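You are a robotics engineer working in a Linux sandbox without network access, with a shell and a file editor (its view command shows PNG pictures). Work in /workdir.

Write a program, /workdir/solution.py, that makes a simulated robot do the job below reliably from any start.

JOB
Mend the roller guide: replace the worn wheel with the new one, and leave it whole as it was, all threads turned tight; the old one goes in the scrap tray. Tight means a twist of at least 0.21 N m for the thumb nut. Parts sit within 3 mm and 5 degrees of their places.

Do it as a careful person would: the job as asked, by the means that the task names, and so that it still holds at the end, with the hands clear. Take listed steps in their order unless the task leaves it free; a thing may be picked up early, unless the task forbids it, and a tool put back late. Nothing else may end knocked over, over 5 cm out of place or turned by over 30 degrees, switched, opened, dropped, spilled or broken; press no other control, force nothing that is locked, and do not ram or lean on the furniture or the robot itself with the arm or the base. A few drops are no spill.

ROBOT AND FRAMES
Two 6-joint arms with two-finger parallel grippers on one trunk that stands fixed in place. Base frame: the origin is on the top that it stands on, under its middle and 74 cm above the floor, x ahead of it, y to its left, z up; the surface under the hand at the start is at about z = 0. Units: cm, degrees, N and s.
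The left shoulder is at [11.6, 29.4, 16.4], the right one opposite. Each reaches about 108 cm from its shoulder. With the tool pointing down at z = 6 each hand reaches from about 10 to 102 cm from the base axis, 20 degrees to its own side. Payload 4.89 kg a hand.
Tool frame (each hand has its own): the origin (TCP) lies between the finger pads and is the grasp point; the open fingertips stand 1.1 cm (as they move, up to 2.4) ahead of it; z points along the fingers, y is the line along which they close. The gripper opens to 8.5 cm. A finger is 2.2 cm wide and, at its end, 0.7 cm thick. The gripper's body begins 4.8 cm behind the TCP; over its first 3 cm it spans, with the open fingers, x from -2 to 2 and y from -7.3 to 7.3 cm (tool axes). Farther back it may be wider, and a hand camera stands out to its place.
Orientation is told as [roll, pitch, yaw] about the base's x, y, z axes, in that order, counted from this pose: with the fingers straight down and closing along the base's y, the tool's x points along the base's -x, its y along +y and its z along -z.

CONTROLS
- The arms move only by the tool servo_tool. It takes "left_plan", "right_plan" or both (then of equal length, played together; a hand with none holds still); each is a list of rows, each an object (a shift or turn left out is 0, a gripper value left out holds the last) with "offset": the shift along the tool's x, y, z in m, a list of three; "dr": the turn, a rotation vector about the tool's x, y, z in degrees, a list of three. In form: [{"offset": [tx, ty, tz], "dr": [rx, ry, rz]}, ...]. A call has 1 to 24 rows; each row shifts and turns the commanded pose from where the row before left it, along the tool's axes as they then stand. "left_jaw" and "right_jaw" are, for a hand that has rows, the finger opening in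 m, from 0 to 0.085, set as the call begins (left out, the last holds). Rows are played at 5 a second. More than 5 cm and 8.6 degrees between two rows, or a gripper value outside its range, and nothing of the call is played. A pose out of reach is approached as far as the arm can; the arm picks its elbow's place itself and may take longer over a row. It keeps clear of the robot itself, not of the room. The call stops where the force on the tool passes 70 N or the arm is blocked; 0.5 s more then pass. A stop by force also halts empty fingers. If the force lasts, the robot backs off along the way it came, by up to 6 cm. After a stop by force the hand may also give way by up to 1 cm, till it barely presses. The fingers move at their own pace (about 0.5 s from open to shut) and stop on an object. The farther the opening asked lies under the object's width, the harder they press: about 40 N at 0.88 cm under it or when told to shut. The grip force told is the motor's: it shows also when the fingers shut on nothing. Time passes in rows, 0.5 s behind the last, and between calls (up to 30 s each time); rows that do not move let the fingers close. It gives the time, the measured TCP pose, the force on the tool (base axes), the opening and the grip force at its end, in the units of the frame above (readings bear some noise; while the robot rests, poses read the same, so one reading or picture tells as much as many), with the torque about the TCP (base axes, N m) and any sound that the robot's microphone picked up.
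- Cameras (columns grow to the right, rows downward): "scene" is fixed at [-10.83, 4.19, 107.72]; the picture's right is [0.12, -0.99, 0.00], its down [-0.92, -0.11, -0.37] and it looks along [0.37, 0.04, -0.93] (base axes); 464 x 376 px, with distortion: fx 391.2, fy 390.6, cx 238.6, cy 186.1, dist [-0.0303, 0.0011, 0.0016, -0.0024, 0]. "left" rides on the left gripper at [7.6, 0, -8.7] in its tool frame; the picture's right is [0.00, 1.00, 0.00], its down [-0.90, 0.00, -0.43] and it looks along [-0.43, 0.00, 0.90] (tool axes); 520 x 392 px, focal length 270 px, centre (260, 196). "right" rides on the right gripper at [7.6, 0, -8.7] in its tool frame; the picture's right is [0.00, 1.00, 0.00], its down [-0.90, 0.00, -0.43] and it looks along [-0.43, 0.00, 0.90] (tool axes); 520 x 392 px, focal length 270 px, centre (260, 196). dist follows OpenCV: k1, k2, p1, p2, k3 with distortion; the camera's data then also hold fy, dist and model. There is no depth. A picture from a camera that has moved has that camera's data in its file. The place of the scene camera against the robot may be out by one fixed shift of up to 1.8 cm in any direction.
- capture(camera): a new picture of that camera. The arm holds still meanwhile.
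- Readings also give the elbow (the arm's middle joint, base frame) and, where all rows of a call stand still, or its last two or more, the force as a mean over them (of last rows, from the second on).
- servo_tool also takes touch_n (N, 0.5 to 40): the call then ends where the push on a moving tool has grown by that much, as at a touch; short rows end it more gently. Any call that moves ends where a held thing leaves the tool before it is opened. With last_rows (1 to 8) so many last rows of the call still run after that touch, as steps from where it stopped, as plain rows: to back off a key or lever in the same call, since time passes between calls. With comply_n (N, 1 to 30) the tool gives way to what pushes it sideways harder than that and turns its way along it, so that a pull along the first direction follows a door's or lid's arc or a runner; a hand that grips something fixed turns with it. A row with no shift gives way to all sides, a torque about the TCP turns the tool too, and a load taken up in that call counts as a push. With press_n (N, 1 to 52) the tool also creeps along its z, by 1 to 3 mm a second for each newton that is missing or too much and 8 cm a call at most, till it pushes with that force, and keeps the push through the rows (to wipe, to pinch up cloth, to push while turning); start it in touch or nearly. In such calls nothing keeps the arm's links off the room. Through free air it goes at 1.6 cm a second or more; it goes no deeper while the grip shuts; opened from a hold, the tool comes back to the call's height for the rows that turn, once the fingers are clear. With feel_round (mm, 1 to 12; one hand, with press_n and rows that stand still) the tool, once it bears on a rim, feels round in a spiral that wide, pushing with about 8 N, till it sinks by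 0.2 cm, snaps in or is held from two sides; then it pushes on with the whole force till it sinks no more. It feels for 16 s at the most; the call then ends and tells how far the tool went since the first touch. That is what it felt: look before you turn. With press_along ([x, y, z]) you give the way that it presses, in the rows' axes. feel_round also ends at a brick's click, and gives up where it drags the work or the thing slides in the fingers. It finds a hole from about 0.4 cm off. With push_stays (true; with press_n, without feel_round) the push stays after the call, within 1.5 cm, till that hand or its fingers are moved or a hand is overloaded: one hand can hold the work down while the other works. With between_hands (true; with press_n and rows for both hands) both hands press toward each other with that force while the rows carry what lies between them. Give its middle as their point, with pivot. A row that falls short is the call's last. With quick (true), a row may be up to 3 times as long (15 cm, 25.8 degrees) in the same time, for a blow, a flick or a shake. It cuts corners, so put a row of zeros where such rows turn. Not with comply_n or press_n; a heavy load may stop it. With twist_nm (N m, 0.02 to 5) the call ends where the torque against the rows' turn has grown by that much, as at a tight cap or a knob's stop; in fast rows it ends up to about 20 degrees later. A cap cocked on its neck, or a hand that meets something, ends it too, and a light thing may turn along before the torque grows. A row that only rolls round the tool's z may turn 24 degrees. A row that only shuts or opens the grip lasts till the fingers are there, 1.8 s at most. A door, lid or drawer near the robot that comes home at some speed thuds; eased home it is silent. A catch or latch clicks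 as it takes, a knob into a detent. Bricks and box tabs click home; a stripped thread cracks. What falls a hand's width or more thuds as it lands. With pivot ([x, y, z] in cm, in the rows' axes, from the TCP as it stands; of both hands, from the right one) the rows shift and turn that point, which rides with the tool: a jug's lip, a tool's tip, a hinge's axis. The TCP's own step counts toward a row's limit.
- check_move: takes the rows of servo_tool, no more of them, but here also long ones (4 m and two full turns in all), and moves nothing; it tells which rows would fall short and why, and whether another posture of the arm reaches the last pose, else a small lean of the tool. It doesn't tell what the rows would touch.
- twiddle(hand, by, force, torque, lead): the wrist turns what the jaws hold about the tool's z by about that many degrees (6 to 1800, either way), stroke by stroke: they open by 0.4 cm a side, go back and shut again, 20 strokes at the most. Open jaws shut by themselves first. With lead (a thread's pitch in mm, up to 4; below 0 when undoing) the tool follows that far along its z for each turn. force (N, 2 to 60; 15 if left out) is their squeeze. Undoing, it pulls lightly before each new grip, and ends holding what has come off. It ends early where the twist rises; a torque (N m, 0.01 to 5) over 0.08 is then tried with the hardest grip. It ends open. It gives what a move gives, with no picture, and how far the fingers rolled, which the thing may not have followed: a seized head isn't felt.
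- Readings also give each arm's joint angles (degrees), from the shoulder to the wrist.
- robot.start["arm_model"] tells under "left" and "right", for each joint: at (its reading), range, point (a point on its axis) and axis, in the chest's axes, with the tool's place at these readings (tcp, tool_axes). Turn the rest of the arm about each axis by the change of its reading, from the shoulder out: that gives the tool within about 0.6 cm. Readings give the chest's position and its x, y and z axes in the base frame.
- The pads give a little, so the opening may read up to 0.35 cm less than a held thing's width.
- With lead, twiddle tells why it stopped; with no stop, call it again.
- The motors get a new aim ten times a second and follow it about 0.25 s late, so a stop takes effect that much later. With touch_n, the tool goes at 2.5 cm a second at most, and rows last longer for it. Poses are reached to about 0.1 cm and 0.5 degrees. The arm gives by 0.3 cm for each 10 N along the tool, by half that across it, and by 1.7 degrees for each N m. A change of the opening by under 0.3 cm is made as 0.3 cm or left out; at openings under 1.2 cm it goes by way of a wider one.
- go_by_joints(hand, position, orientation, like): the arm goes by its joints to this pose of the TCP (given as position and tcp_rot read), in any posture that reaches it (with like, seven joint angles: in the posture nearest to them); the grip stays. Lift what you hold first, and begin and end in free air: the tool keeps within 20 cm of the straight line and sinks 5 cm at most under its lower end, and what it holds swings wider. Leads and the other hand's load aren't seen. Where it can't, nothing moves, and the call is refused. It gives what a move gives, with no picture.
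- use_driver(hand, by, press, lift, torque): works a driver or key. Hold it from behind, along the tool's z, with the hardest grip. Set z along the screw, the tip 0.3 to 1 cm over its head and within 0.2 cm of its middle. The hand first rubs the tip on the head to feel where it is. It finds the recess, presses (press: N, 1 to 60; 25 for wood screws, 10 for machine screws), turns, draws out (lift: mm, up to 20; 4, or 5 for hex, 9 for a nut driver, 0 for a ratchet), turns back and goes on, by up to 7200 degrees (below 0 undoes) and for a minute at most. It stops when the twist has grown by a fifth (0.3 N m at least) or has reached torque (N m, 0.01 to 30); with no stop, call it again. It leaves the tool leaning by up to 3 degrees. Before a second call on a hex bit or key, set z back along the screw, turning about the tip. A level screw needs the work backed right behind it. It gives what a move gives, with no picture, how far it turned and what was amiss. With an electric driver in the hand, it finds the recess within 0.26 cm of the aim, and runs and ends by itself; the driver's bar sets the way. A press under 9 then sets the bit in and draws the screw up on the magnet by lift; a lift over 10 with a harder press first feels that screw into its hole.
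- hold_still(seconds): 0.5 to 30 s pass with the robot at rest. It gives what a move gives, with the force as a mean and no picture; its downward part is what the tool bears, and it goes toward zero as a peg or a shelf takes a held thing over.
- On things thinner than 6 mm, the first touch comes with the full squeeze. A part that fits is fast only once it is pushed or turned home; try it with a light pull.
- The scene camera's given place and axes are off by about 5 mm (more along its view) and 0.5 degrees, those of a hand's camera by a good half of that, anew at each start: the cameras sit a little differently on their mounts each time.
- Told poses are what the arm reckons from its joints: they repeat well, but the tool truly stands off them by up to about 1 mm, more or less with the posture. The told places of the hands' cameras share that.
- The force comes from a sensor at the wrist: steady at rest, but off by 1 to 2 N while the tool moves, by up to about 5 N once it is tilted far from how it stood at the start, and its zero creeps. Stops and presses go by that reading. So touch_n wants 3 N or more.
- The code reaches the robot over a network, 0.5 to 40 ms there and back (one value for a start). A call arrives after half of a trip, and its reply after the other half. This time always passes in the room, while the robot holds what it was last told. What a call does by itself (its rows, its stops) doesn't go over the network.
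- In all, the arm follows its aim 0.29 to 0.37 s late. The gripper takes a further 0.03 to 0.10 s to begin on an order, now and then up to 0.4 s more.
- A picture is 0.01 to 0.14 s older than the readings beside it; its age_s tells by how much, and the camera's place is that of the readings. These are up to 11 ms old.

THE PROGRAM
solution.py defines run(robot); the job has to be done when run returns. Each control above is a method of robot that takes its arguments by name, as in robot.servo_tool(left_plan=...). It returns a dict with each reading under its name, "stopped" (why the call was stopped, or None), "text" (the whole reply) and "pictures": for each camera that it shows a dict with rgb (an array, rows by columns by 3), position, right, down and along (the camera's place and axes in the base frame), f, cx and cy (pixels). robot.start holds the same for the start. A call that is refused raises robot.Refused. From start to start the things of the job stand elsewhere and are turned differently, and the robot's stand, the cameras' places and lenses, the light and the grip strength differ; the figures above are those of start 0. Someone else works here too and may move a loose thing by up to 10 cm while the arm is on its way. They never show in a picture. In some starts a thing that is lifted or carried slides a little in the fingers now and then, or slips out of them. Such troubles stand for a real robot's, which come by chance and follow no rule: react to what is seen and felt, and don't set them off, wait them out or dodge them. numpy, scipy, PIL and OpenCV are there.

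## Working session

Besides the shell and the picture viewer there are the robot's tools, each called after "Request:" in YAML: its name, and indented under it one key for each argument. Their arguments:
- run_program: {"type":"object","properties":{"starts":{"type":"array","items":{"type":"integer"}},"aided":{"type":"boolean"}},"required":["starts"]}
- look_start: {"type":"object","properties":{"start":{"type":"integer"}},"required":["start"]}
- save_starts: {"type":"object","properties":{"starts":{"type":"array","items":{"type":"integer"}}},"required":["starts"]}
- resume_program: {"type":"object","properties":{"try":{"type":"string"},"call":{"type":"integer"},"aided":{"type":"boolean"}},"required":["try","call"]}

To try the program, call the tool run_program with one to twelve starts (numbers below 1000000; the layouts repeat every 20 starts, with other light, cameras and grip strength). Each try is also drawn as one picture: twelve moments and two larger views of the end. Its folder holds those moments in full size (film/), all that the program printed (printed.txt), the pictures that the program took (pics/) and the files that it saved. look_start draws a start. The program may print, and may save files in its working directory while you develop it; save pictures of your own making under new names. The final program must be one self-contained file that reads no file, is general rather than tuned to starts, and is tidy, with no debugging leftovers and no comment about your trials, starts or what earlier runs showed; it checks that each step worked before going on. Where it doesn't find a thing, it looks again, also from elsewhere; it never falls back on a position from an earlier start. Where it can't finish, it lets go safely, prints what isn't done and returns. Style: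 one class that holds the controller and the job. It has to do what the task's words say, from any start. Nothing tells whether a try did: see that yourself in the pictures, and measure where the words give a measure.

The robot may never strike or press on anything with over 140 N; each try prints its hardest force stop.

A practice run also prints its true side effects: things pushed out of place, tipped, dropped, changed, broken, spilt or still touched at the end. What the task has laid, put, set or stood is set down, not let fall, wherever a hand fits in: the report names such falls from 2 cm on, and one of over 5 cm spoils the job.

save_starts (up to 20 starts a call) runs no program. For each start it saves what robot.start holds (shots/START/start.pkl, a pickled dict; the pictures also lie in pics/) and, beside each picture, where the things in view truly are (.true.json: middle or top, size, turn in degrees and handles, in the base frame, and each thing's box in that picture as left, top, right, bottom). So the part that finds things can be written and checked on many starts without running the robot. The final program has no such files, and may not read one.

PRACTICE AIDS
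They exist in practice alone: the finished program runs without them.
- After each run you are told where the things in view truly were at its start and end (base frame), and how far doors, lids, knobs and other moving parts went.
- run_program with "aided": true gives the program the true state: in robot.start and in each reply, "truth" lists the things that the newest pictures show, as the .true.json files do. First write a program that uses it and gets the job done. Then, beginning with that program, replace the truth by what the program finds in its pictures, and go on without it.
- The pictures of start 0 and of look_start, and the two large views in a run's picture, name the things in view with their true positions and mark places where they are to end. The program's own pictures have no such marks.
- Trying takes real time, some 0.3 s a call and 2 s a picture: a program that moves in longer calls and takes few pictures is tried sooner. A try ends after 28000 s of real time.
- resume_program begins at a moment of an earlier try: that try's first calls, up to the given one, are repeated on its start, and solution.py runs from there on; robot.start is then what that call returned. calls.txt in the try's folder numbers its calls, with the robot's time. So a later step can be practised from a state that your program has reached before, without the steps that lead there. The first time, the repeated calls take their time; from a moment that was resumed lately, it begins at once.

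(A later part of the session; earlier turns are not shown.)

```bash
cd /workdir; sed -n 800,1275p dev/core.py
```

```text
    def worn_seat(self, view):
        shades = self.tread_shades(view)
        if (shades < 0.6).sum() != 1:
            raise RuntimeError('no single worn wheel is to be seen')
        pin, level = np.unravel_index(shades.argmin(), shades.shape)
        return PINS[pin], (LOWER_SEAT, UPPER_SEAT)[level]

    def sits_right(self, part, view):
        """Is the part on the guide, level and at its height? The spacer is judged by touch alone."""
        if part.kind == 'spacer':
            return True
        part.point, part.axes = self.on_guide(*part.seat), self.guide.axes
        found = self.match([view], part, [0.15, 0.15, 0.5, 0, 2 * (part.kind == 'bar'), 0.5 * (part.kind == 'bar')])
        return (found.score > 0.25 and np.linalg.norm(found.point - part.point) < 0.3
                and found.axes[2, 2] > np.cos(np.radians(1.2)))

    def sight(self, views, thing):
        """Look for a thing standing on the table; notes its pose if it is in one of the pictures."""
        long = thing.size[0] > thing.size[1]
        known = 90.0 if thing.axes is None else self.yaw_of(thing.axes)
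        seeds = [(view, blob.point, blob.yaw) for view in views for blob in self.blobs(view, thing)]
        if thing.point is not None:
            seeds += [(view, thing.point * [1, 1, 0], known) for view in views]
        if thing is self.tray:
            seeds += [(view, point, yaw + 90) for view, point, yaw in seeds]
        best, best_merit = None, -np.inf
        for view, point, yaw in seeds:
            axes = self.turned(self.nearest(yaw, 180, known) if long else known)
            found = self.match([view], thing, [2, 2, 0, 0, 0, 5 * long], at=(point, axes), around='table', reach=12)
            if thing is self.guide:
                rims = np.vstack([self.circle(2.2, UPPER_SEAT + 2.2)[0] + [along, 0, 0] for along in PINS])
                pixels = self.project(view, found.point + rims @ found.axes.T)[None]
                found.score *= self.sample(view.colours['orange'], pixels).mean() > 0.1
            merit = found.score - (0 if long or thing.point is None else np.linalg.norm(found.point - thing.point) / 20)
            if found.score > thing.enough and merit > best_merit:
                best, best_merit = found, merit
        if best:
            thing.point, thing.axes, thing.lost = best.point, best.axes, False
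        return best is not None

    def blobs(self, view, thing):
        """The patches that have a thing's colour and about its size, and belong to nothing else known."""
        mask = (view.colours[thing.colour] > 0.5).astype(np.uint8)
        for other in self.things:
            alike = other.kind in LOOK_ALIKES.get(thing.kind, ())
            if (thing.kind, other.kind) == ('spacer', 'wheel'):
                alike = other.mounted                          # only the shade within a stack looks black
            if alike and not (other is thing or other.lost or self.guide.lost):
                cv2.fillConvexPoly(mask, self.silhouette(view, other), 0)
        for step, width in ((cv2.MORPH_OPEN, 3), (cv2.MORPH_CLOSE, 5)):
            mask = cv2.morphologyEx(mask, step, np.ones((width, width), np.uint8))
        least = 0.7 * thing.size[:2] * [1.0, 0.45 if thing.hold else 1.0]
        blobs = []
        for contour in cv2.findContours(mask, cv2.RETR_LIST, cv2.CHAIN_APPROX_NONE)[0]:
            rays = np.c_[(contour[:, 0] - view.centre) / view.focal, np.ones(len(contour))] @ view.axes
            if len(contour) < 16 or rays[:, 2].max() > -0.2 or cv2.contourArea(contour, True) > 0:
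                continue
            height = 0.6 * thing.size[2]
            points = view.eye + rays * ((height - view.eye[2]) / rays[:, 2:])
            middle, sides, yaw = cv2.minAreaRect(points[:, :2].astype(np.float32))
            size, ray = np.sort(sides)[::-1], np.array([*middle, height]) - view.eye
            if np.all(size > least) and np.all(size < thing.size[:2] + 1.0 + thing.size[2]):
                blobs.append(SimpleNamespace(point=np.array([*middle, 0.0]), yaw=yaw + 90 * (sides[1] > sides[0]),
                                             length=size[0], ray=ray / np.linalg.norm(ray), outline=contour[:, 0]))
        return blobs

    def silhouette(self, view, thing):
        """The part of a picture that a known thing may cover."""
        point, axes = (self.on_guide(*thing.seat), self.guide.axes) if thing.mounted else (thing.point, thing.axes)
        if thing is self.guide:
            shape = np.vstack([self.rectangle(31.6, 7.0, z)[0] for z in (0.0, 1.6)]
                              + [self.rectangle(30.6, 3.4, NUT_SEAT + 1.0)[0]])
        else:
            shape = self.drum(thing.size[0] / 2 + 0.3, 0.0, thing.size[2] + 0.2)
        return cv2.convexHull(np.int32(np.clip(self.project(view, point + shape @ axes.T), -3000, 3000)))

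    def see_in_hand(self):
        """How the held part seems to lie in the tool's axes, or None if the picture does not tell."""
        part = self.held
        found = self.match([self.look()], part, [0.2, 0.03, 0.5, 0, 3, 0], at=self.held_pose(), reach=12)
        tcp, tool = self.tool()
        return (tool.T @ (found.point - tcp), tool.T @ found.axes) if found.score > 0.3 else None

    # ------------------------------------------------------------------ pictures

    def look(self):
        view = self.digest(self.robot.capture(camera=self.hand)['pictures'][self.hand])
        table = cv2.morphologyEx(view.colours['table'], cv2.MORPH_OPEN, np.ones((7, 7), np.uint8))
        self.bare |= self.sample(table, self.project(view, self.map_cells())) > 0.7
        return view

    def digest(self, picture):
        """A picture with its camera, and soft masks of colours as judged against the green table."""
        rgb = np.asarray(picture['rgb'], np.float32)
        soft = cv2.GaussianBlur(rgb, (0, 0), 0.9) + 6
        red, blue = np.log(soft[..., 0] / soft[..., 1]), np.log(soft[..., 2] / soft[..., 1])
        green = (red + blue < -0.22) & (np.abs(red - blue) < 0.4) & (soft[..., 1] > 45)
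        table = np.median(soft[green], axis=0) if green.sum() > 500 else np.float32([102, 120, 96])
        red, blue = red - np.log(table[0] / table[1]), blue - np.log(table[2] / table[1])
        light = (soft / table * np.float32([0.85, 1.0, 0.8])).max(axis=2)

        def ramp(values, none, full):
            return np.clip((values - none) / (full - none), 0, 1)

        tint = np.abs(red - blue)
        warm = ramp(red - blue, 0.3, 0.5) * ramp(red, 0.25, 0.4)
        crimson = ramp(blue + 0.4 * red, 0.2, 0.32) * ramp(red, 0.5, 0.7)
        colours = {
            'table': ramp(red + blue, 0.24, 0.14) * ramp(tint, 0.19, 0.13)
            * ramp(light, 0.25, 0.35) * ramp(light, 1.9, 1.6),
            'pale': ramp(red + blue, 0.16, 0.28) * ramp(tint, 0.36, 0.24) * ramp(light, 0.3, 0.45),
            'blue': ramp(blue - red, 0.25, 0.42) * ramp(blue, 0.3, 0.42),
            'red': warm * crimson,
            'orange': warm * (1 - crimson) * ramp(light, 0.6, 0.8),
            'brown': ramp(red - blue, 0.2, 0.35) * (1 - crimson) * ramp(light, 1.0, 0.8),
        }
        colours['black'] = (1 - colours['table']) * ramp(tint, 0.4, 0.25) * ramp(light, 1.1, 0.85)
        colours['assembly'] = np.minimum(sum(colours[name] for name in ('pale', 'blue', 'orange', 'brown')),
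                                         1 - cv2.dilate(colours['red'], np.ones((9, 9), np.uint8)))
        view = SimpleNamespace(
            rgb=cv2.GaussianBlur(rgb, (0, 0), 0.7), colours=colours, focal=picture['f'],
            centre=np.array([picture['cx'], picture['cy']]),
            told=(np.array(picture['position']), np.array([picture[k] for k in ('right', 'down', 'along')])))
        view.eye, view.axes = self.camera(view, self.mount[self.hand])
        return view

    def camera(self, view, mount):
        eye, axes = view.told
        return eye + mount[:3] @ axes, self.rotation(mount[3:]).T @ axes

    def project(self, view, points, mount=None):
        eye, axes = (view.eye, view.axes) if mount is None else self.camera(view, mount)
        seen = (points - eye) @ axes.T
        return view.centre + view.focal * seen[..., :2] / np.maximum(seen[..., 2:], 0.01)

    @staticmethod
    def colour(view, name):
        return 1 - view.colours[name[4:]] if name.startswith('not ') else view.colours[name]

    @staticmethod
    def sample(image, pixels):
        pixels = np.clip(pixels, -10, 2000).astype(np.float32)
        return cv2.remap(image.astype(np.float32), pixels[..., 0], pixels[..., 1], cv2.INTER_LINEAR)

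    def outlines(self, thing, eye, around):
        """A thing's edges seen from eye, in its own axes: points, normals, colours within and without."""
        def solid(points, normals, depth):
            near = np.sum((eye - points) * normals, axis=1) > 0
            return points - depth * near[:, None] * UP, normals

        def knob(shift):
            points, normals = self.circle(1.545, 2.32)
            return (*solid(points + shift, normals, 1.18), 'blue', around or 'not blue')

        if thing.kind == 'guide':
            lines = [(*self.rectangle(31.0, 6.36, 1.35), 'pale', 'table')]
            if not self.mount[self.hand].any():
                around = None
                lines += [(*self.rectangle(30.1, 2.85, BAR_SEAT + 1.25), 'pale', 'not pale')]
                lines += [knob([along, 0.0, NUT_SEAT]) for along in STUDS]
            return lines
        if thing.kind == 'tray':
            return [(*solid(*self.rectangle(*thing.size), thing.size[2]), 'red', 'not red')]
        if thing.kind == 'nut':
            return [knob(0.0)]
        if thing.kind == 'bar':
            rim, normals = self.circle(0.55, 1.2, 12)
            holes = np.vstack([rim + [along, 0.0, 0.0] for along in PINS])
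            return [(*self.rectangle(30.1, 2.85, 1.25), 'pale', around or 'not pale'),
                    (holes, -np.tile(normals, (3, 1)), 'pale', 'anything')]
        around = around or 'not ' + thing.colour
        if thing.kind == 'spacer':
            return [(*solid(*self.circle(1.1, 1.8), 1.8), 'black', around)]
        lines = [(*solid(*self.circle(2.555, 2.1), 1.75), thing.colour, around)]
        if thing.kind == 'wheel':
            lines.append((*self.circle(1.5, 2.23), 'not orange', 'orange'))
        return lines

    def edges(self, view, mount, points, across, inner, outer, reach):
        """Search across an outline for the step from one colour to the other, to a part of a pixel."""
        pixels = self.project(view, points, mount)
        along = self.project(view, points + 0.01 * across, mount) - pixels
        normals = along[:, ::-1] * [-1, 1] / (np.linalg.norm(along, axis=1, keepdims=True) + 1e-9)
        steps = np.arange(-reach - 3, reach + 3.1, 0.5)
        lines = pixels[:, None] + steps[:, None] * normals[:, None]
        slope = 2 * np.linalg.norm(np.gradient(self.sample(view.rgb, lines), axis=1), axis=2)
        suits = self.sample(self.colour(view, inner), lines)[:, :-12]
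        if outer != 'anything':
            suits = suits * self.sample(self.colour(view, outer), lines)[:, 12:]
        each, best = np.arange(len(points)), np.argmax(suits * np.sqrt(slope[:, 6:-6]), axis=1)
        peak = slope[each[:, None], best[:, None] + np.arange(3, 10)]
        peak = (peak - peak.min(axis=1, keepdims=True)) ** 2 + 1e-6
        distance = steps[best + 6] + peak @ np.arange(-1.5, 1.6, 0.5) / peak.sum(axis=1)
        shown = np.all((lines > 1) & (lines < np.array(view.rgb.shape[1::-1]) - 2), axis=(1, 2))
        good = shown & (suits[each, best] > 0.4) & (slope[each, best + 6] > 3)
        return (pixels + distance[:, None] * normals)[good], normals[good], points[good]

    def match(self, views, thing, loose, mount=(0.0,) * 6, at=None, around=None, reach=8):
        """Fit a thing's outlines to the edges in the views.

        loose and mount tell how far its pose (shift and turn in its own axes) and the camera's seat
        may be expected to differ. The score is the share of the outlines that lies on edges.
        """
        point, axes = at or (thing.point, thing.axes)
        spread = np.array([*loose, *mount], float)
        free = np.diag(spread)[spread > 0]
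        guess = np.zeros(len(free))

        def posed(guess):
            change = guess @ free
            return point + axes @ change[:3], axes @ self.rotation(change[3:6]), self.mount[self.hand] + change[6:]

        def misses(guess):
            origin, frame, seat = posed(guess)
            return np.concatenate([np.sum((self.project(view, origin + local @ frame.T, seat) - pixels) * normals, 1)
                                   for view, pixels, normals, local in pairs])

        for reach in (reach, reach / 2, 3, 2):
            origin, frame, seat = posed(guess)
            pairs, total = [], 0
            for view in views:
                for local, normals, inner, outer in self.outlines(thing, (view.eye - origin) @ frame, around):
                    pixels, across, points = self.edges(view, seat, origin + local @ frame.T,
                                                        np.cross(UP, normals) @ frame.T, inner, outer, reach)
                    pairs.append((view, pixels, across, (points - origin) @ frame))
                    total += len(local)
            miss = misses(guess)
            slopes = np.stack([misses(guess + 1e-3 * unit) - miss for unit in np.eye(len(free))], axis=1) / 1e-3
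            step = np.zeros(len(free))
            for width in (reach, reach / 2, reach / 4, reach / 4, reach / 4):
                weighted = slopes.T / (1 + ((miss + slopes @ step) / width) ** 2)
                step = -np.linalg.solve(weighted @ slopes + np.eye(len(free)), weighted @ miss + guess)
            guess = guess + step
        origin, frame, seat = posed(guess)
        return SimpleNamespace(point=origin, axes=frame, mount=seat, score=np.sum(np.abs(misses(guess)) < 1.0) / total)

    # ------------------------------------------------------------------ moving

    def play(self, rows, jaw=None, **options):
        """Play rows with the working hand; True if a touch or twist that was asked for ended them."""
        if jaw is not None:
            options[f'{self.hand}_jaw'] = jaw / 100
        for first in range(0, len(rows), 24):
            self.state = self.robot.servo_tool(**{f'{self.hand}_plan': rows[first:first + 24]}, **options)
            if self.held and self.width() < self.empty:
                part, self.held = self.held, None
                part.point = self.tool()[0] * [1, 1, 0]
                part.mounted = self.over_pin(part, part.point, 2.0)
                part.lost = not part.mounted
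                raise self.Mishap('it slipped out of the fingers')
            if self.state['stopped']:
                if options.keys() & {'touch_n', 'twist_nm', 'feel_round'}:
                    return True
                self.knocks += 1
                raise (self.Mishap if self.knocks < 3 else RuntimeError)(f'the arm stopped ({self.state["stopped"]})')
        return False

    def set_jaw(self, opening):
        self.play([STILL], opening)

    def row(self, offset, turn=(0.0, 0.0, 0.0)):
        return {'offset': [float(v) / 100 for v in offset], 'dr': [float(v) for v in turn]}

    def rows_through(self, poses):
        rows = []
        for (point, axes), (next_point, next_axes) in zip([self.tool()] + poses, poses):
            rows.append(self.row(axes.T @ (next_point - point),
                                 Rotation.from_matrix(axes.T @ next_axes).as_rotvec(degrees=True)))
        return rows

    def roll(self, angle, step, pitch=0.0):
        """Rows that roll the tool, clockwise seen from above, following a thread of that pitch."""
        count = int(np.ceil(abs(angle) / step))
        return [self.row(UP * pitch * angle / count / 360, UP * angle / count) for _ in range(count)]

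    def shift(self, legs, step, **options):
        """Shift the hand along straight legs, given in base axes, by rows of at most that length."""
        rows, axes = [], self.tool()[1]
        for leg, step in zip(legs, np.broadcast_to(step, len(legs))):
            count = int(np.ceil(np.linalg.norm(leg) / step))
            rows += [self.row(axes.T @ leg / count) for _ in range(count)]
        return self.play(rows, **options)

    def lower(self, height, touch, gently=()):
        """Go down to that height until a touch, slowly near the heights where one is expected."""
        top = self.tool()[0][2]
        cuts = np.unique(np.clip([height, top] + [z + d for z in gently for d in (-0.5, 0.7)], height, top))[::-1]
        steps = [0.15 if any(-0.5 < (a + b) / 2 - z < 0.7 for z in gently) else 0.5 for a, b in zip(cuts, cuts[1:])]
        touched = self.shift([drop * UP for drop in np.diff(cuts)], steps, touch_n=touch)
        return touched or self.tool()[0][2] > height + 0.3

    def rise(self, height=HOVER):
        if height > self.tool()[0][2] + 0.3:
            self.shift([(height - self.tool()[0][2]) * UP], 2.5)

    def lean(self, pitch):
        """Pitch the hand about the line along which it closes; the camera's side goes up."""
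        axes = self.turned(self.yaw()) @ self.rotation([0.0, pitch, 0.0]) @ DOWN
        if axes[:, 2] @ self.tool()[1][:, 2] < np.cos(np.radians(3.0)):
            self.settle(self.tool()[0], axes)

    def straight(self, point, axes, step, share=1.0):
        """Poses on the straight way to a pose, or on that share of the way."""
        now, frame = self.tool()
        turn = Rotation.from_matrix(frame.T @ axes).as_rotvec(degrees=True)
        count = int(max(np.linalg.norm(point - now) / step, np.linalg.norm(turn) / 8.4)) + 1
        return [(now + (point - now) * t, frame @ self.rotation(turn * t))
                for t in share * np.arange(1, count + 1) / count]

    def settle(self, point, axes):
        """Go straight to a pose nearby and correct what the arm falls short of."""
        for share in (1.0, 0.7, 0.7, 0.7, 0.7):
            now, frame = self.tool()
            if (np.linalg.norm((point - now) * [1, 1, 0.5]) < 0.05
                    and Rotation.from_matrix(frame.T @ axes).magnitude() < np.radians(0.35)):
                return
            self.play(self.rows_through(self.straight(point, axes, 2.0, share)) + [STILL] * 2)
        if np.linalg.norm(point - self.tool()[0]) > 0.3:
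            raise self.Mishap('the hand does not get to its place')

    def route(self, point, yaw, step, turn):
        """Legs (points and yaws) of a way round the arm's base; a part is carried as low as is safe."""
        start, base = self.tool()[0], self.arm(self.hand)[0]
        ends = np.array([[np.linalg.norm(p[:2] - base), np.arctan2(*(p[:2] - base)[::-1]), p[2], a]
                         for p, a in ((start, self.yaw()), (point, yaw))])
        length = np.linalg.norm((ends[1] - ends[0]) * [1.0, ends[:, 0].max(), 0.0, 0.3])
        radius, angle, floor, yaws = np.linspace(*ends, int(length / 1.2) + 2).T
        radius = np.minimum(radius, (max(start[0], point[0], AHEAD) - base[0]) / np.maximum(np.cos(angle), 0.01))
        flat = np.c_[base + radius[:, None] * np.c_[np.cos(angle), np.sin(angle)], 0 * radius]
        shape = self.body(self.held, self.width())
        margin = min(1.5, self.gaps(self.placed(shape, [start, point], ends[:, 3]))[1].min() - 0.6)
        needed, sweep = np.zeros(len(flat)), self.placed(shape, flat, yaws)
        for z in np.arange(4.0, TALL + 7.0, 1.5):
            near, tall = self.gaps(sweep + z * UP)
            needed[(near < 1.0) | (tall < margin)] = z + 1.5
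        needed[[0, -1]] = np.maximum(needed[[0, -1]], ends[:, 2])
        way = np.linspace(0.0, length, len(flat))
        slopes = needed - 1.3 * np.maximum(np.abs(way - way[:, None]) - 2.0, 0.0)
        heights = np.maximum(slopes.max(axis=1), min(floor.min(), self.held.hold + 4.0) if self.held else floor)
        path = np.c_[flat[:, :2], heights, yaws]
        legs = []
        for leg in (np.array([[*start, yaws[0]], path[0]]), path, np.array([path[-1], [*point, yaw]])):
            moves = np.diff(leg, axis=0)
            effort = np.r_[0.0, np.cumsum(np.maximum(np.linalg.norm(moves[:, :3], axis=1) / step,
                                                     np.abs(moves[:, 3]) / turn))]
            if effort[-1] > 0.01:
                marks = np.linspace(0.0, effort[-1], int(effort[-1]) + 2)[1:]
                poses = np.array([np.interp(marks, effort, values) for values in leg.T]).T
                legs.append((poses[:, :3], poses[:, 3]))
        return legs

    def go(self, point, yaw, opening=None):
        """Travel to a point with the fingers down. The yaw counts on through whole turns."""
        point = np.array(point, float)
        if opening is not None and abs(opening - self.width()) < 0.3:
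            opening = None
        for points, yaws in self.route(point, yaw, 4.4, 7.8):
            first, *rest = zip(points, self.turned(yaws) @ DOWN)
            self.play(self.rows_through(self.straight(*first, 4.9) + rest), opening)
            opening = None
        self.play([STILL], opening)
        if np.linalg.norm(self.tool()[0] - point) > 1.5:
            raise self.Mishap('the hand does not get to its place')

    def can_reach(self, point, yaw, pitch=0.0, above=7.0):
        """Can the hand travel to a place above that point, pitch there and come down?"""
        legs = self.route(point + above * UP, yaw, 25.0, 60.0)
        poses = [(p, self.turned(a) @ DOWN) for points, yaws in legs for p, a in zip(points, yaws)]
        poses += [(point + z * UP, self.turned(yaw) @ self.rotation([0.0, pitch, 0.0]) @ DOWN) for z in (above, 0.0)]
        reply = self.robot.check_move(**{f'{self.hand}_plan': self.rows_through(poses)})
        return 'every row is in reach' in reply['text']

    def use(self, hand):
        """Make that hand the working one; the other swings back out of its way."""
        if hand != self.hand:
            base = self.arm(self.hand)[0]
            rest = np.array([*(base + [-33.0, 23.0 * np.sign(base[1])]), 62.0])
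            self.go(rest, self.heading(rest))
            self.hand = hand

    # ------------------------------------------------------------------ readings and geometry

    def tool(self):
        angles = self.state[f'{self.hand}_tcp_rot']
        return (np.array(self.state[f'{self.hand}_position'], float),
                Rotation.from_euler('xyz', angles, degrees=True).as_matrix() @ DOWN)

    def yaw(self):
        joints = self.state[f'{self.hand}_joint angles']
        rolled = (joints[0] - joints[6]) * (1 if self.hand == 'right' else -1)
        return self.nearest(self.yaw_of(self.tool()[1] @ DOWN), 360, rolled)

    def width(self):
        return self.state[f'{self.hand}_gripper_width']

    def force(self):
        if f'{self.hand}_mean force' not in self.state:
            self.play([STILL] * 2)
        return np.array(self.state[f'{self.hand}_mean force'], float)

    def twist(self):
        """The torque against tightening."""
        return self.state[f'{self.hand}_wrist_torque'][2]

    def held_pose(self):
        (tcp, axes), (offset, lie) = self.tool(), self.held.grasp
        return tcp + axes @ offset, axes @ lie

    def arm(self, hand):
        """Where an arm stands, and how far its tool lies to the left of the arm's plane."""
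        model = self.robot.start['arm_model'][hand]
        base = np.array(model['point'][0])
        return base[:2] + self.robot.start['chest position'][:2], (model['tcp'] - base) @ model['axis'][1]

    def in_reach(self, hand, points, reach=REACH):
        radius = np.linalg.norm(points[..., :2] - self.arm(hand)[0], axis=-1)
        return (radius > reach[0]) & (radius < reach[1])

    def heading(self, point, hand=None):
        """The yaw at which the wrist is in the middle of its roll, with the hand at that point."""
        base, aside = self.arm(hand or self.hand)
        x, y = (point[..., :2] - base).T
        return np.degrees(np.arctan2(y, x) - np.arcsin(np.clip(aside / np.hypot(x, y), -1, 1)))

    def within_roll(self, yaw, point):
        middle = self.heading(point)
        return np.clip(self.nearest(yaw, 360, middle), middle - 170, middle + 170)

    def on_guide(self, along, height, aside=0.0):
        return self.guide.point + self.guide.axes @ [along, aside, height]

    @staticmethod
    def thing(kind, name, seat=None):
        """seat: its place along the guide and the height of its underside there."""
        size, colour, hold, opening = KINDS[kind]
        return SimpleNamespace(kind=kind, name=name, size=np.array(size), colour=colour, hold=hold, opening=opening,
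                               enough={'guide': 0.3, 'tray': 0.15}.get(kind, 0.45), seat=seat, mounted=seat is not None,
                               lost=seat is None, point=None, axes=None, spot=None, grasp=None, seen=None, tried=[])

    @staticmethod
    def circle(radius, height, count=48):
        angles = np.arange(count) * 2 * np.pi / count
        normals = np.c_[np.cos(angles), np.sin(angles), np.zeros(count)]
        return radius * normals + height * UP, normals

    def drum(self, radius, bottom, top):
        return np.vstack([self.circle(radius, height, 24)[0] for height in (bottom, top)])

    @staticmethod
    def rectangle(length, width, height):
        points, normals = [], []
        for normal, out, span in (((1, 0, 0), length, width), ((0, 1, 0), width, length),
                                  ((-1, 0, 0), length, width), ((0, -1, 0), width, length)):
            steps = np.linspace(0.4 - span / 2, span / 2 - 0.4, int(8 + 1.5 * span))[:, None]
            points.append(np.multiply(normal, out / 2) + steps * np.cross(UP, normal) + height * UP)
            normals.append(np.tile(normal, (len(steps), 1)))
        return np.vstack(points), np.vstack(normals)

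    @staticmethod
    def rotation(vector):
        return Rotation.from_rotvec(vector, degrees=True).as_matrix()

    def turned(self, yaw):
        return self.rotation(np.multiply.outer(yaw, UP))

    @staticmethod
    def yaw_of(axes):
        return np.degrees(np.arctan2(axes[1, 0], axes[0, 0]))

    @staticmethod
    def nearest(angle, period, to):
        return angle + period * np.round((to - angle) / period)


def run(robot):
    GuideMender(robot).run()
```

```bash
cd /workdir; cp dev/core.py solution.py; python -c "import ast;ast.parse(open('solution.py').read())"; cat dev/debug.py; cat dev/exp_slip.py; cat dev/mk.sh; cat dev/ed.py
```

```text
# ---- development wrapper
import traceback as _tb, pickle as _pk
_T = []
_L = open('log.txt', 'w')
np.set_printoptions(precision=2, suppress=True, linewidth=200)
def _w(*a):
    _L.write(' '.join(str(x) for x in a) + '\n'); _L.flush()
class _Proxy:
    def __init__(s, r):
        s._r = r; s.start = r.start; s.Refused = r.Refused; s.n = 0; s.m = None
    def __getattr__(s, name):
        f = getattr(s._r, name)
        def g(**k):
            s.n += 1
            try:
                st = f(**k)
            except s.Refused as e:
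                _w('  #', s.n, name, 'REFUSED', e); raise
            h = s.m.hand
            if name == 'check_move':
                _w('  #', s.n, 'check', st['text'][:200].replace('\n', ' | ')); return st
            if name == 'capture':
                _w('  #', s.n, 'capture')
                for t in st.get('truth', []):
                    hd = s.m.held
                    if hd and 'centre' in t and np.linalg.norm(np.array(t['centre']) - s.m.tool()[0]) < 4.0:
                        p, R = s.m.tool()
                        _w('     TRUE held', t['name'], R.T @ (np.array(t['centre']) - p), 'tilt', t.get('tilt'), 'yaw', t['yaw'])
                _T.append((s.n, s.m.tool(), s.m.held and s.m.held.name, st.get('truth'), dict(s.m.mount), st['pictures'][h]['position']))
                _pk.dump(_T, open('truth.pkl', 'wb'))
                s.truth = st.get('truth', [])
                return st
            o = {a: b for a, b in k.items() if not a.endswith('_plan')}
            n = len(k.get(h + '_plan', []))
            known = ('time_s', 'left', 'right', 'chest')
            extra = [l[:160] for l in st['text'].split('\n') if l and not l.startswith(known) and 'as much as was asked' not in l]
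            _w('  #', s.n, st['time_s'], h[0], n, o or '', st[h + '_position'], st[h + '_tcp_rot'], 'F', st.get(h + '_mean force') or st[h + '_contact_force'],
               'T', st[h + '_wrist_torque'], 'w', st[h + '_gripper_width'], st[h + '_gripper_force'], 'STOP' if st['stopped'] else '', extra or '')
            return st
        return g
def _nm(a):
    return getattr(a, 'name', None) or ('view' if isinstance(a, SimpleNamespace) else a)
def _wrap(name, res):
    f = getattr(GuideMender, name)
    def g(self, *a, **k):
        if not res: _w(name, *[_nm(x) for x in a], k or '')
        r = f(self, *a, **k)
        if res: _w('   >', name, *res(self, a, r))
        return r
    setattr(GuideMender, name, g)
for _n in 'set_aside scrap fit final_check back_off withdraw pick_up slide_off close_in park put_in_tray set_down present slide_on unscrew screw_on start_thread tighten locate_guide calibrate set_upright drag_clear'.split():
    _wrap(_n, None)
_wrap('sight', lambda m, a, r: (a[1].name, r, a[1].point, None if a[1].axes is None else round(m.yaw_of(a[1].axes), 2)))
_wrap('match', lambda m, a, r: (a[1].name, r.point, Rotation.from_matrix(r.axes).as_euler('xyz', degrees=True), round(r.score, 2)) + ((r.mount,) if len(a[0]) > 1 else ()))
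_wrap('see_in_hand', lambda m, a, r: (None if r is None else (r[0], Rotation.from_matrix(r[1] @ DOWN).as_rotvec(degrees=True)), 'grasp', m.held.grasp[0]))
_wrap('choose_spot', lambda m, a, r: (a[0].name, a[0].spot))
_NAMES = {'nut': 'thumb nut', 'bar': 'tie bar', 'wheel': 'wheel', 'worn wheel': 'worn wheel', 'spacer': 'black spacer'}
def _near(m, part, p):
    T = [t for t in getattr(m.robot, 'truth', []) if t['name'] == _NAMES[part.kind] and np.linalg.norm((np.array(t['centre']) - p)[:2]) < 4]
    return [(t['centre'], t['tilt'], t['yaw']) for t in T]
_wrap('examine', lambda m, a, r: (a[0].name, a[1], r and (r.middle, r.tilt, r.way, len(r.views)), 'TRUE', _near(m, a[0], a[1])))
_wrap('resting_pose', lambda m, a, r: (r,))
_E = []
_ex = GuideMender.examine
def _examine(self, part, point):
    n = len(_T); r = _ex(self, part, point)
    _E.append((part.kind, point, [t[5] for t in _T[n:]], self.hand, dict(self.mount), _near(self, part, point),
               [t for t in self.things if t is not part]))
    _pk.dump(_E, open('exam.pkl', 'wb'))
    return r
GuideMender.examine = _examine
_wrap('has_room', lambda m, a, r: (r,))
_wrap('tread_shades', lambda m, a, r: (r.ravel(),))
for _n in 'sits_right holds_fast grasp_yaw twist ease'.split():
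    _wrap(_n, lambda m, a, r: (r,))
_print = print
def print(*a):
    _w('PRINT', *a)
    if not a[0].startswith('Done'): _print(*a)
def run(robot):
    p = _Proxy(robot); p.m = m = GuideMender(p)
    try:
        m.run()
    except Exception:
        _w(_tb.format_exc()); _print(_tb.format_exc()[-700:])

def run(robot):
    import zlib
    rng = np.random.default_rng(zlib.crc32(robot.start['text'].encode()) + 1)
    p = _Proxy(robot); p.m = m = GuideMender(p)
    done = set(); play = GuideMender.play; go = GuideMender.go; state = {'go': False, 'phase': 0}
    def go2(self, *a, **k):
        state['go'] = True
        try: return go(self, *a, **k)
        finally: state['go'] = False
    def play2(self, rows, jaw=None, **o):
        part = self.held
        if part and state['go'] and len(rows) > 3 and not part.lost:
            if part.kind == 'worn wheel': state['phase'] = 1
            key = (part.name, state['phase'])
            if key not in done:
                done.add(key)
                if rng.random() < 0.4:
                    f = rng.uniform(0, 0.6) if state['phase'] == 0 or part.kind == 'worn wheel' else rng.uniform(0.3, 0.9)
                    k = min(int(f * len(rows)), 8) if f < 0.3 else int(f * len(rows))
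                    if k: play(self, rows[:k])
                    _w('DROP', part.name, self.tool()[0])
                    self.held = None
                    play(self, rows[k:k + 1], part.size[1] + 0.8)
                    self.held = part
                    return play(self, [STILL], part.size[1] - 0.7)
        return play(self, rows, jaw, **o)
    GuideMender.go, GuideMender.play = go2, play2
    global _print
    pr = _print
    _print = lambda *a: pr(a[0][:110]) if 'slipped' not in a[0] else None
    try:
        m.run()
    except Exception:
        _w(_tb.format_exc()); pr(_tb.format_exc()[-500:])
#!/bin/bash
cd /workdir; cat dev/core.py dev/debug.py > solution.py; python -m py_compile solution.py && echo ok; rm -rf __pycache__
class Ed:
    def __init__(s,p='/workdir/dev/core.py'): s.p=p; s.s=open(p).read()
    def rep(s,a,b,n=1):
        assert s.s.count(a)==n,(s.s.count(a),a)
        s.s=s.s.replace(a,b)
    def between(s,start,end,new):
        i=s.s.index(start); j=s.s.index(end,i); s.s=s.s[:i]+new+s.s[j:]
    def save(s): open(s.p,'w').write(s.s); compile(s.s,s.p,'exec')
```

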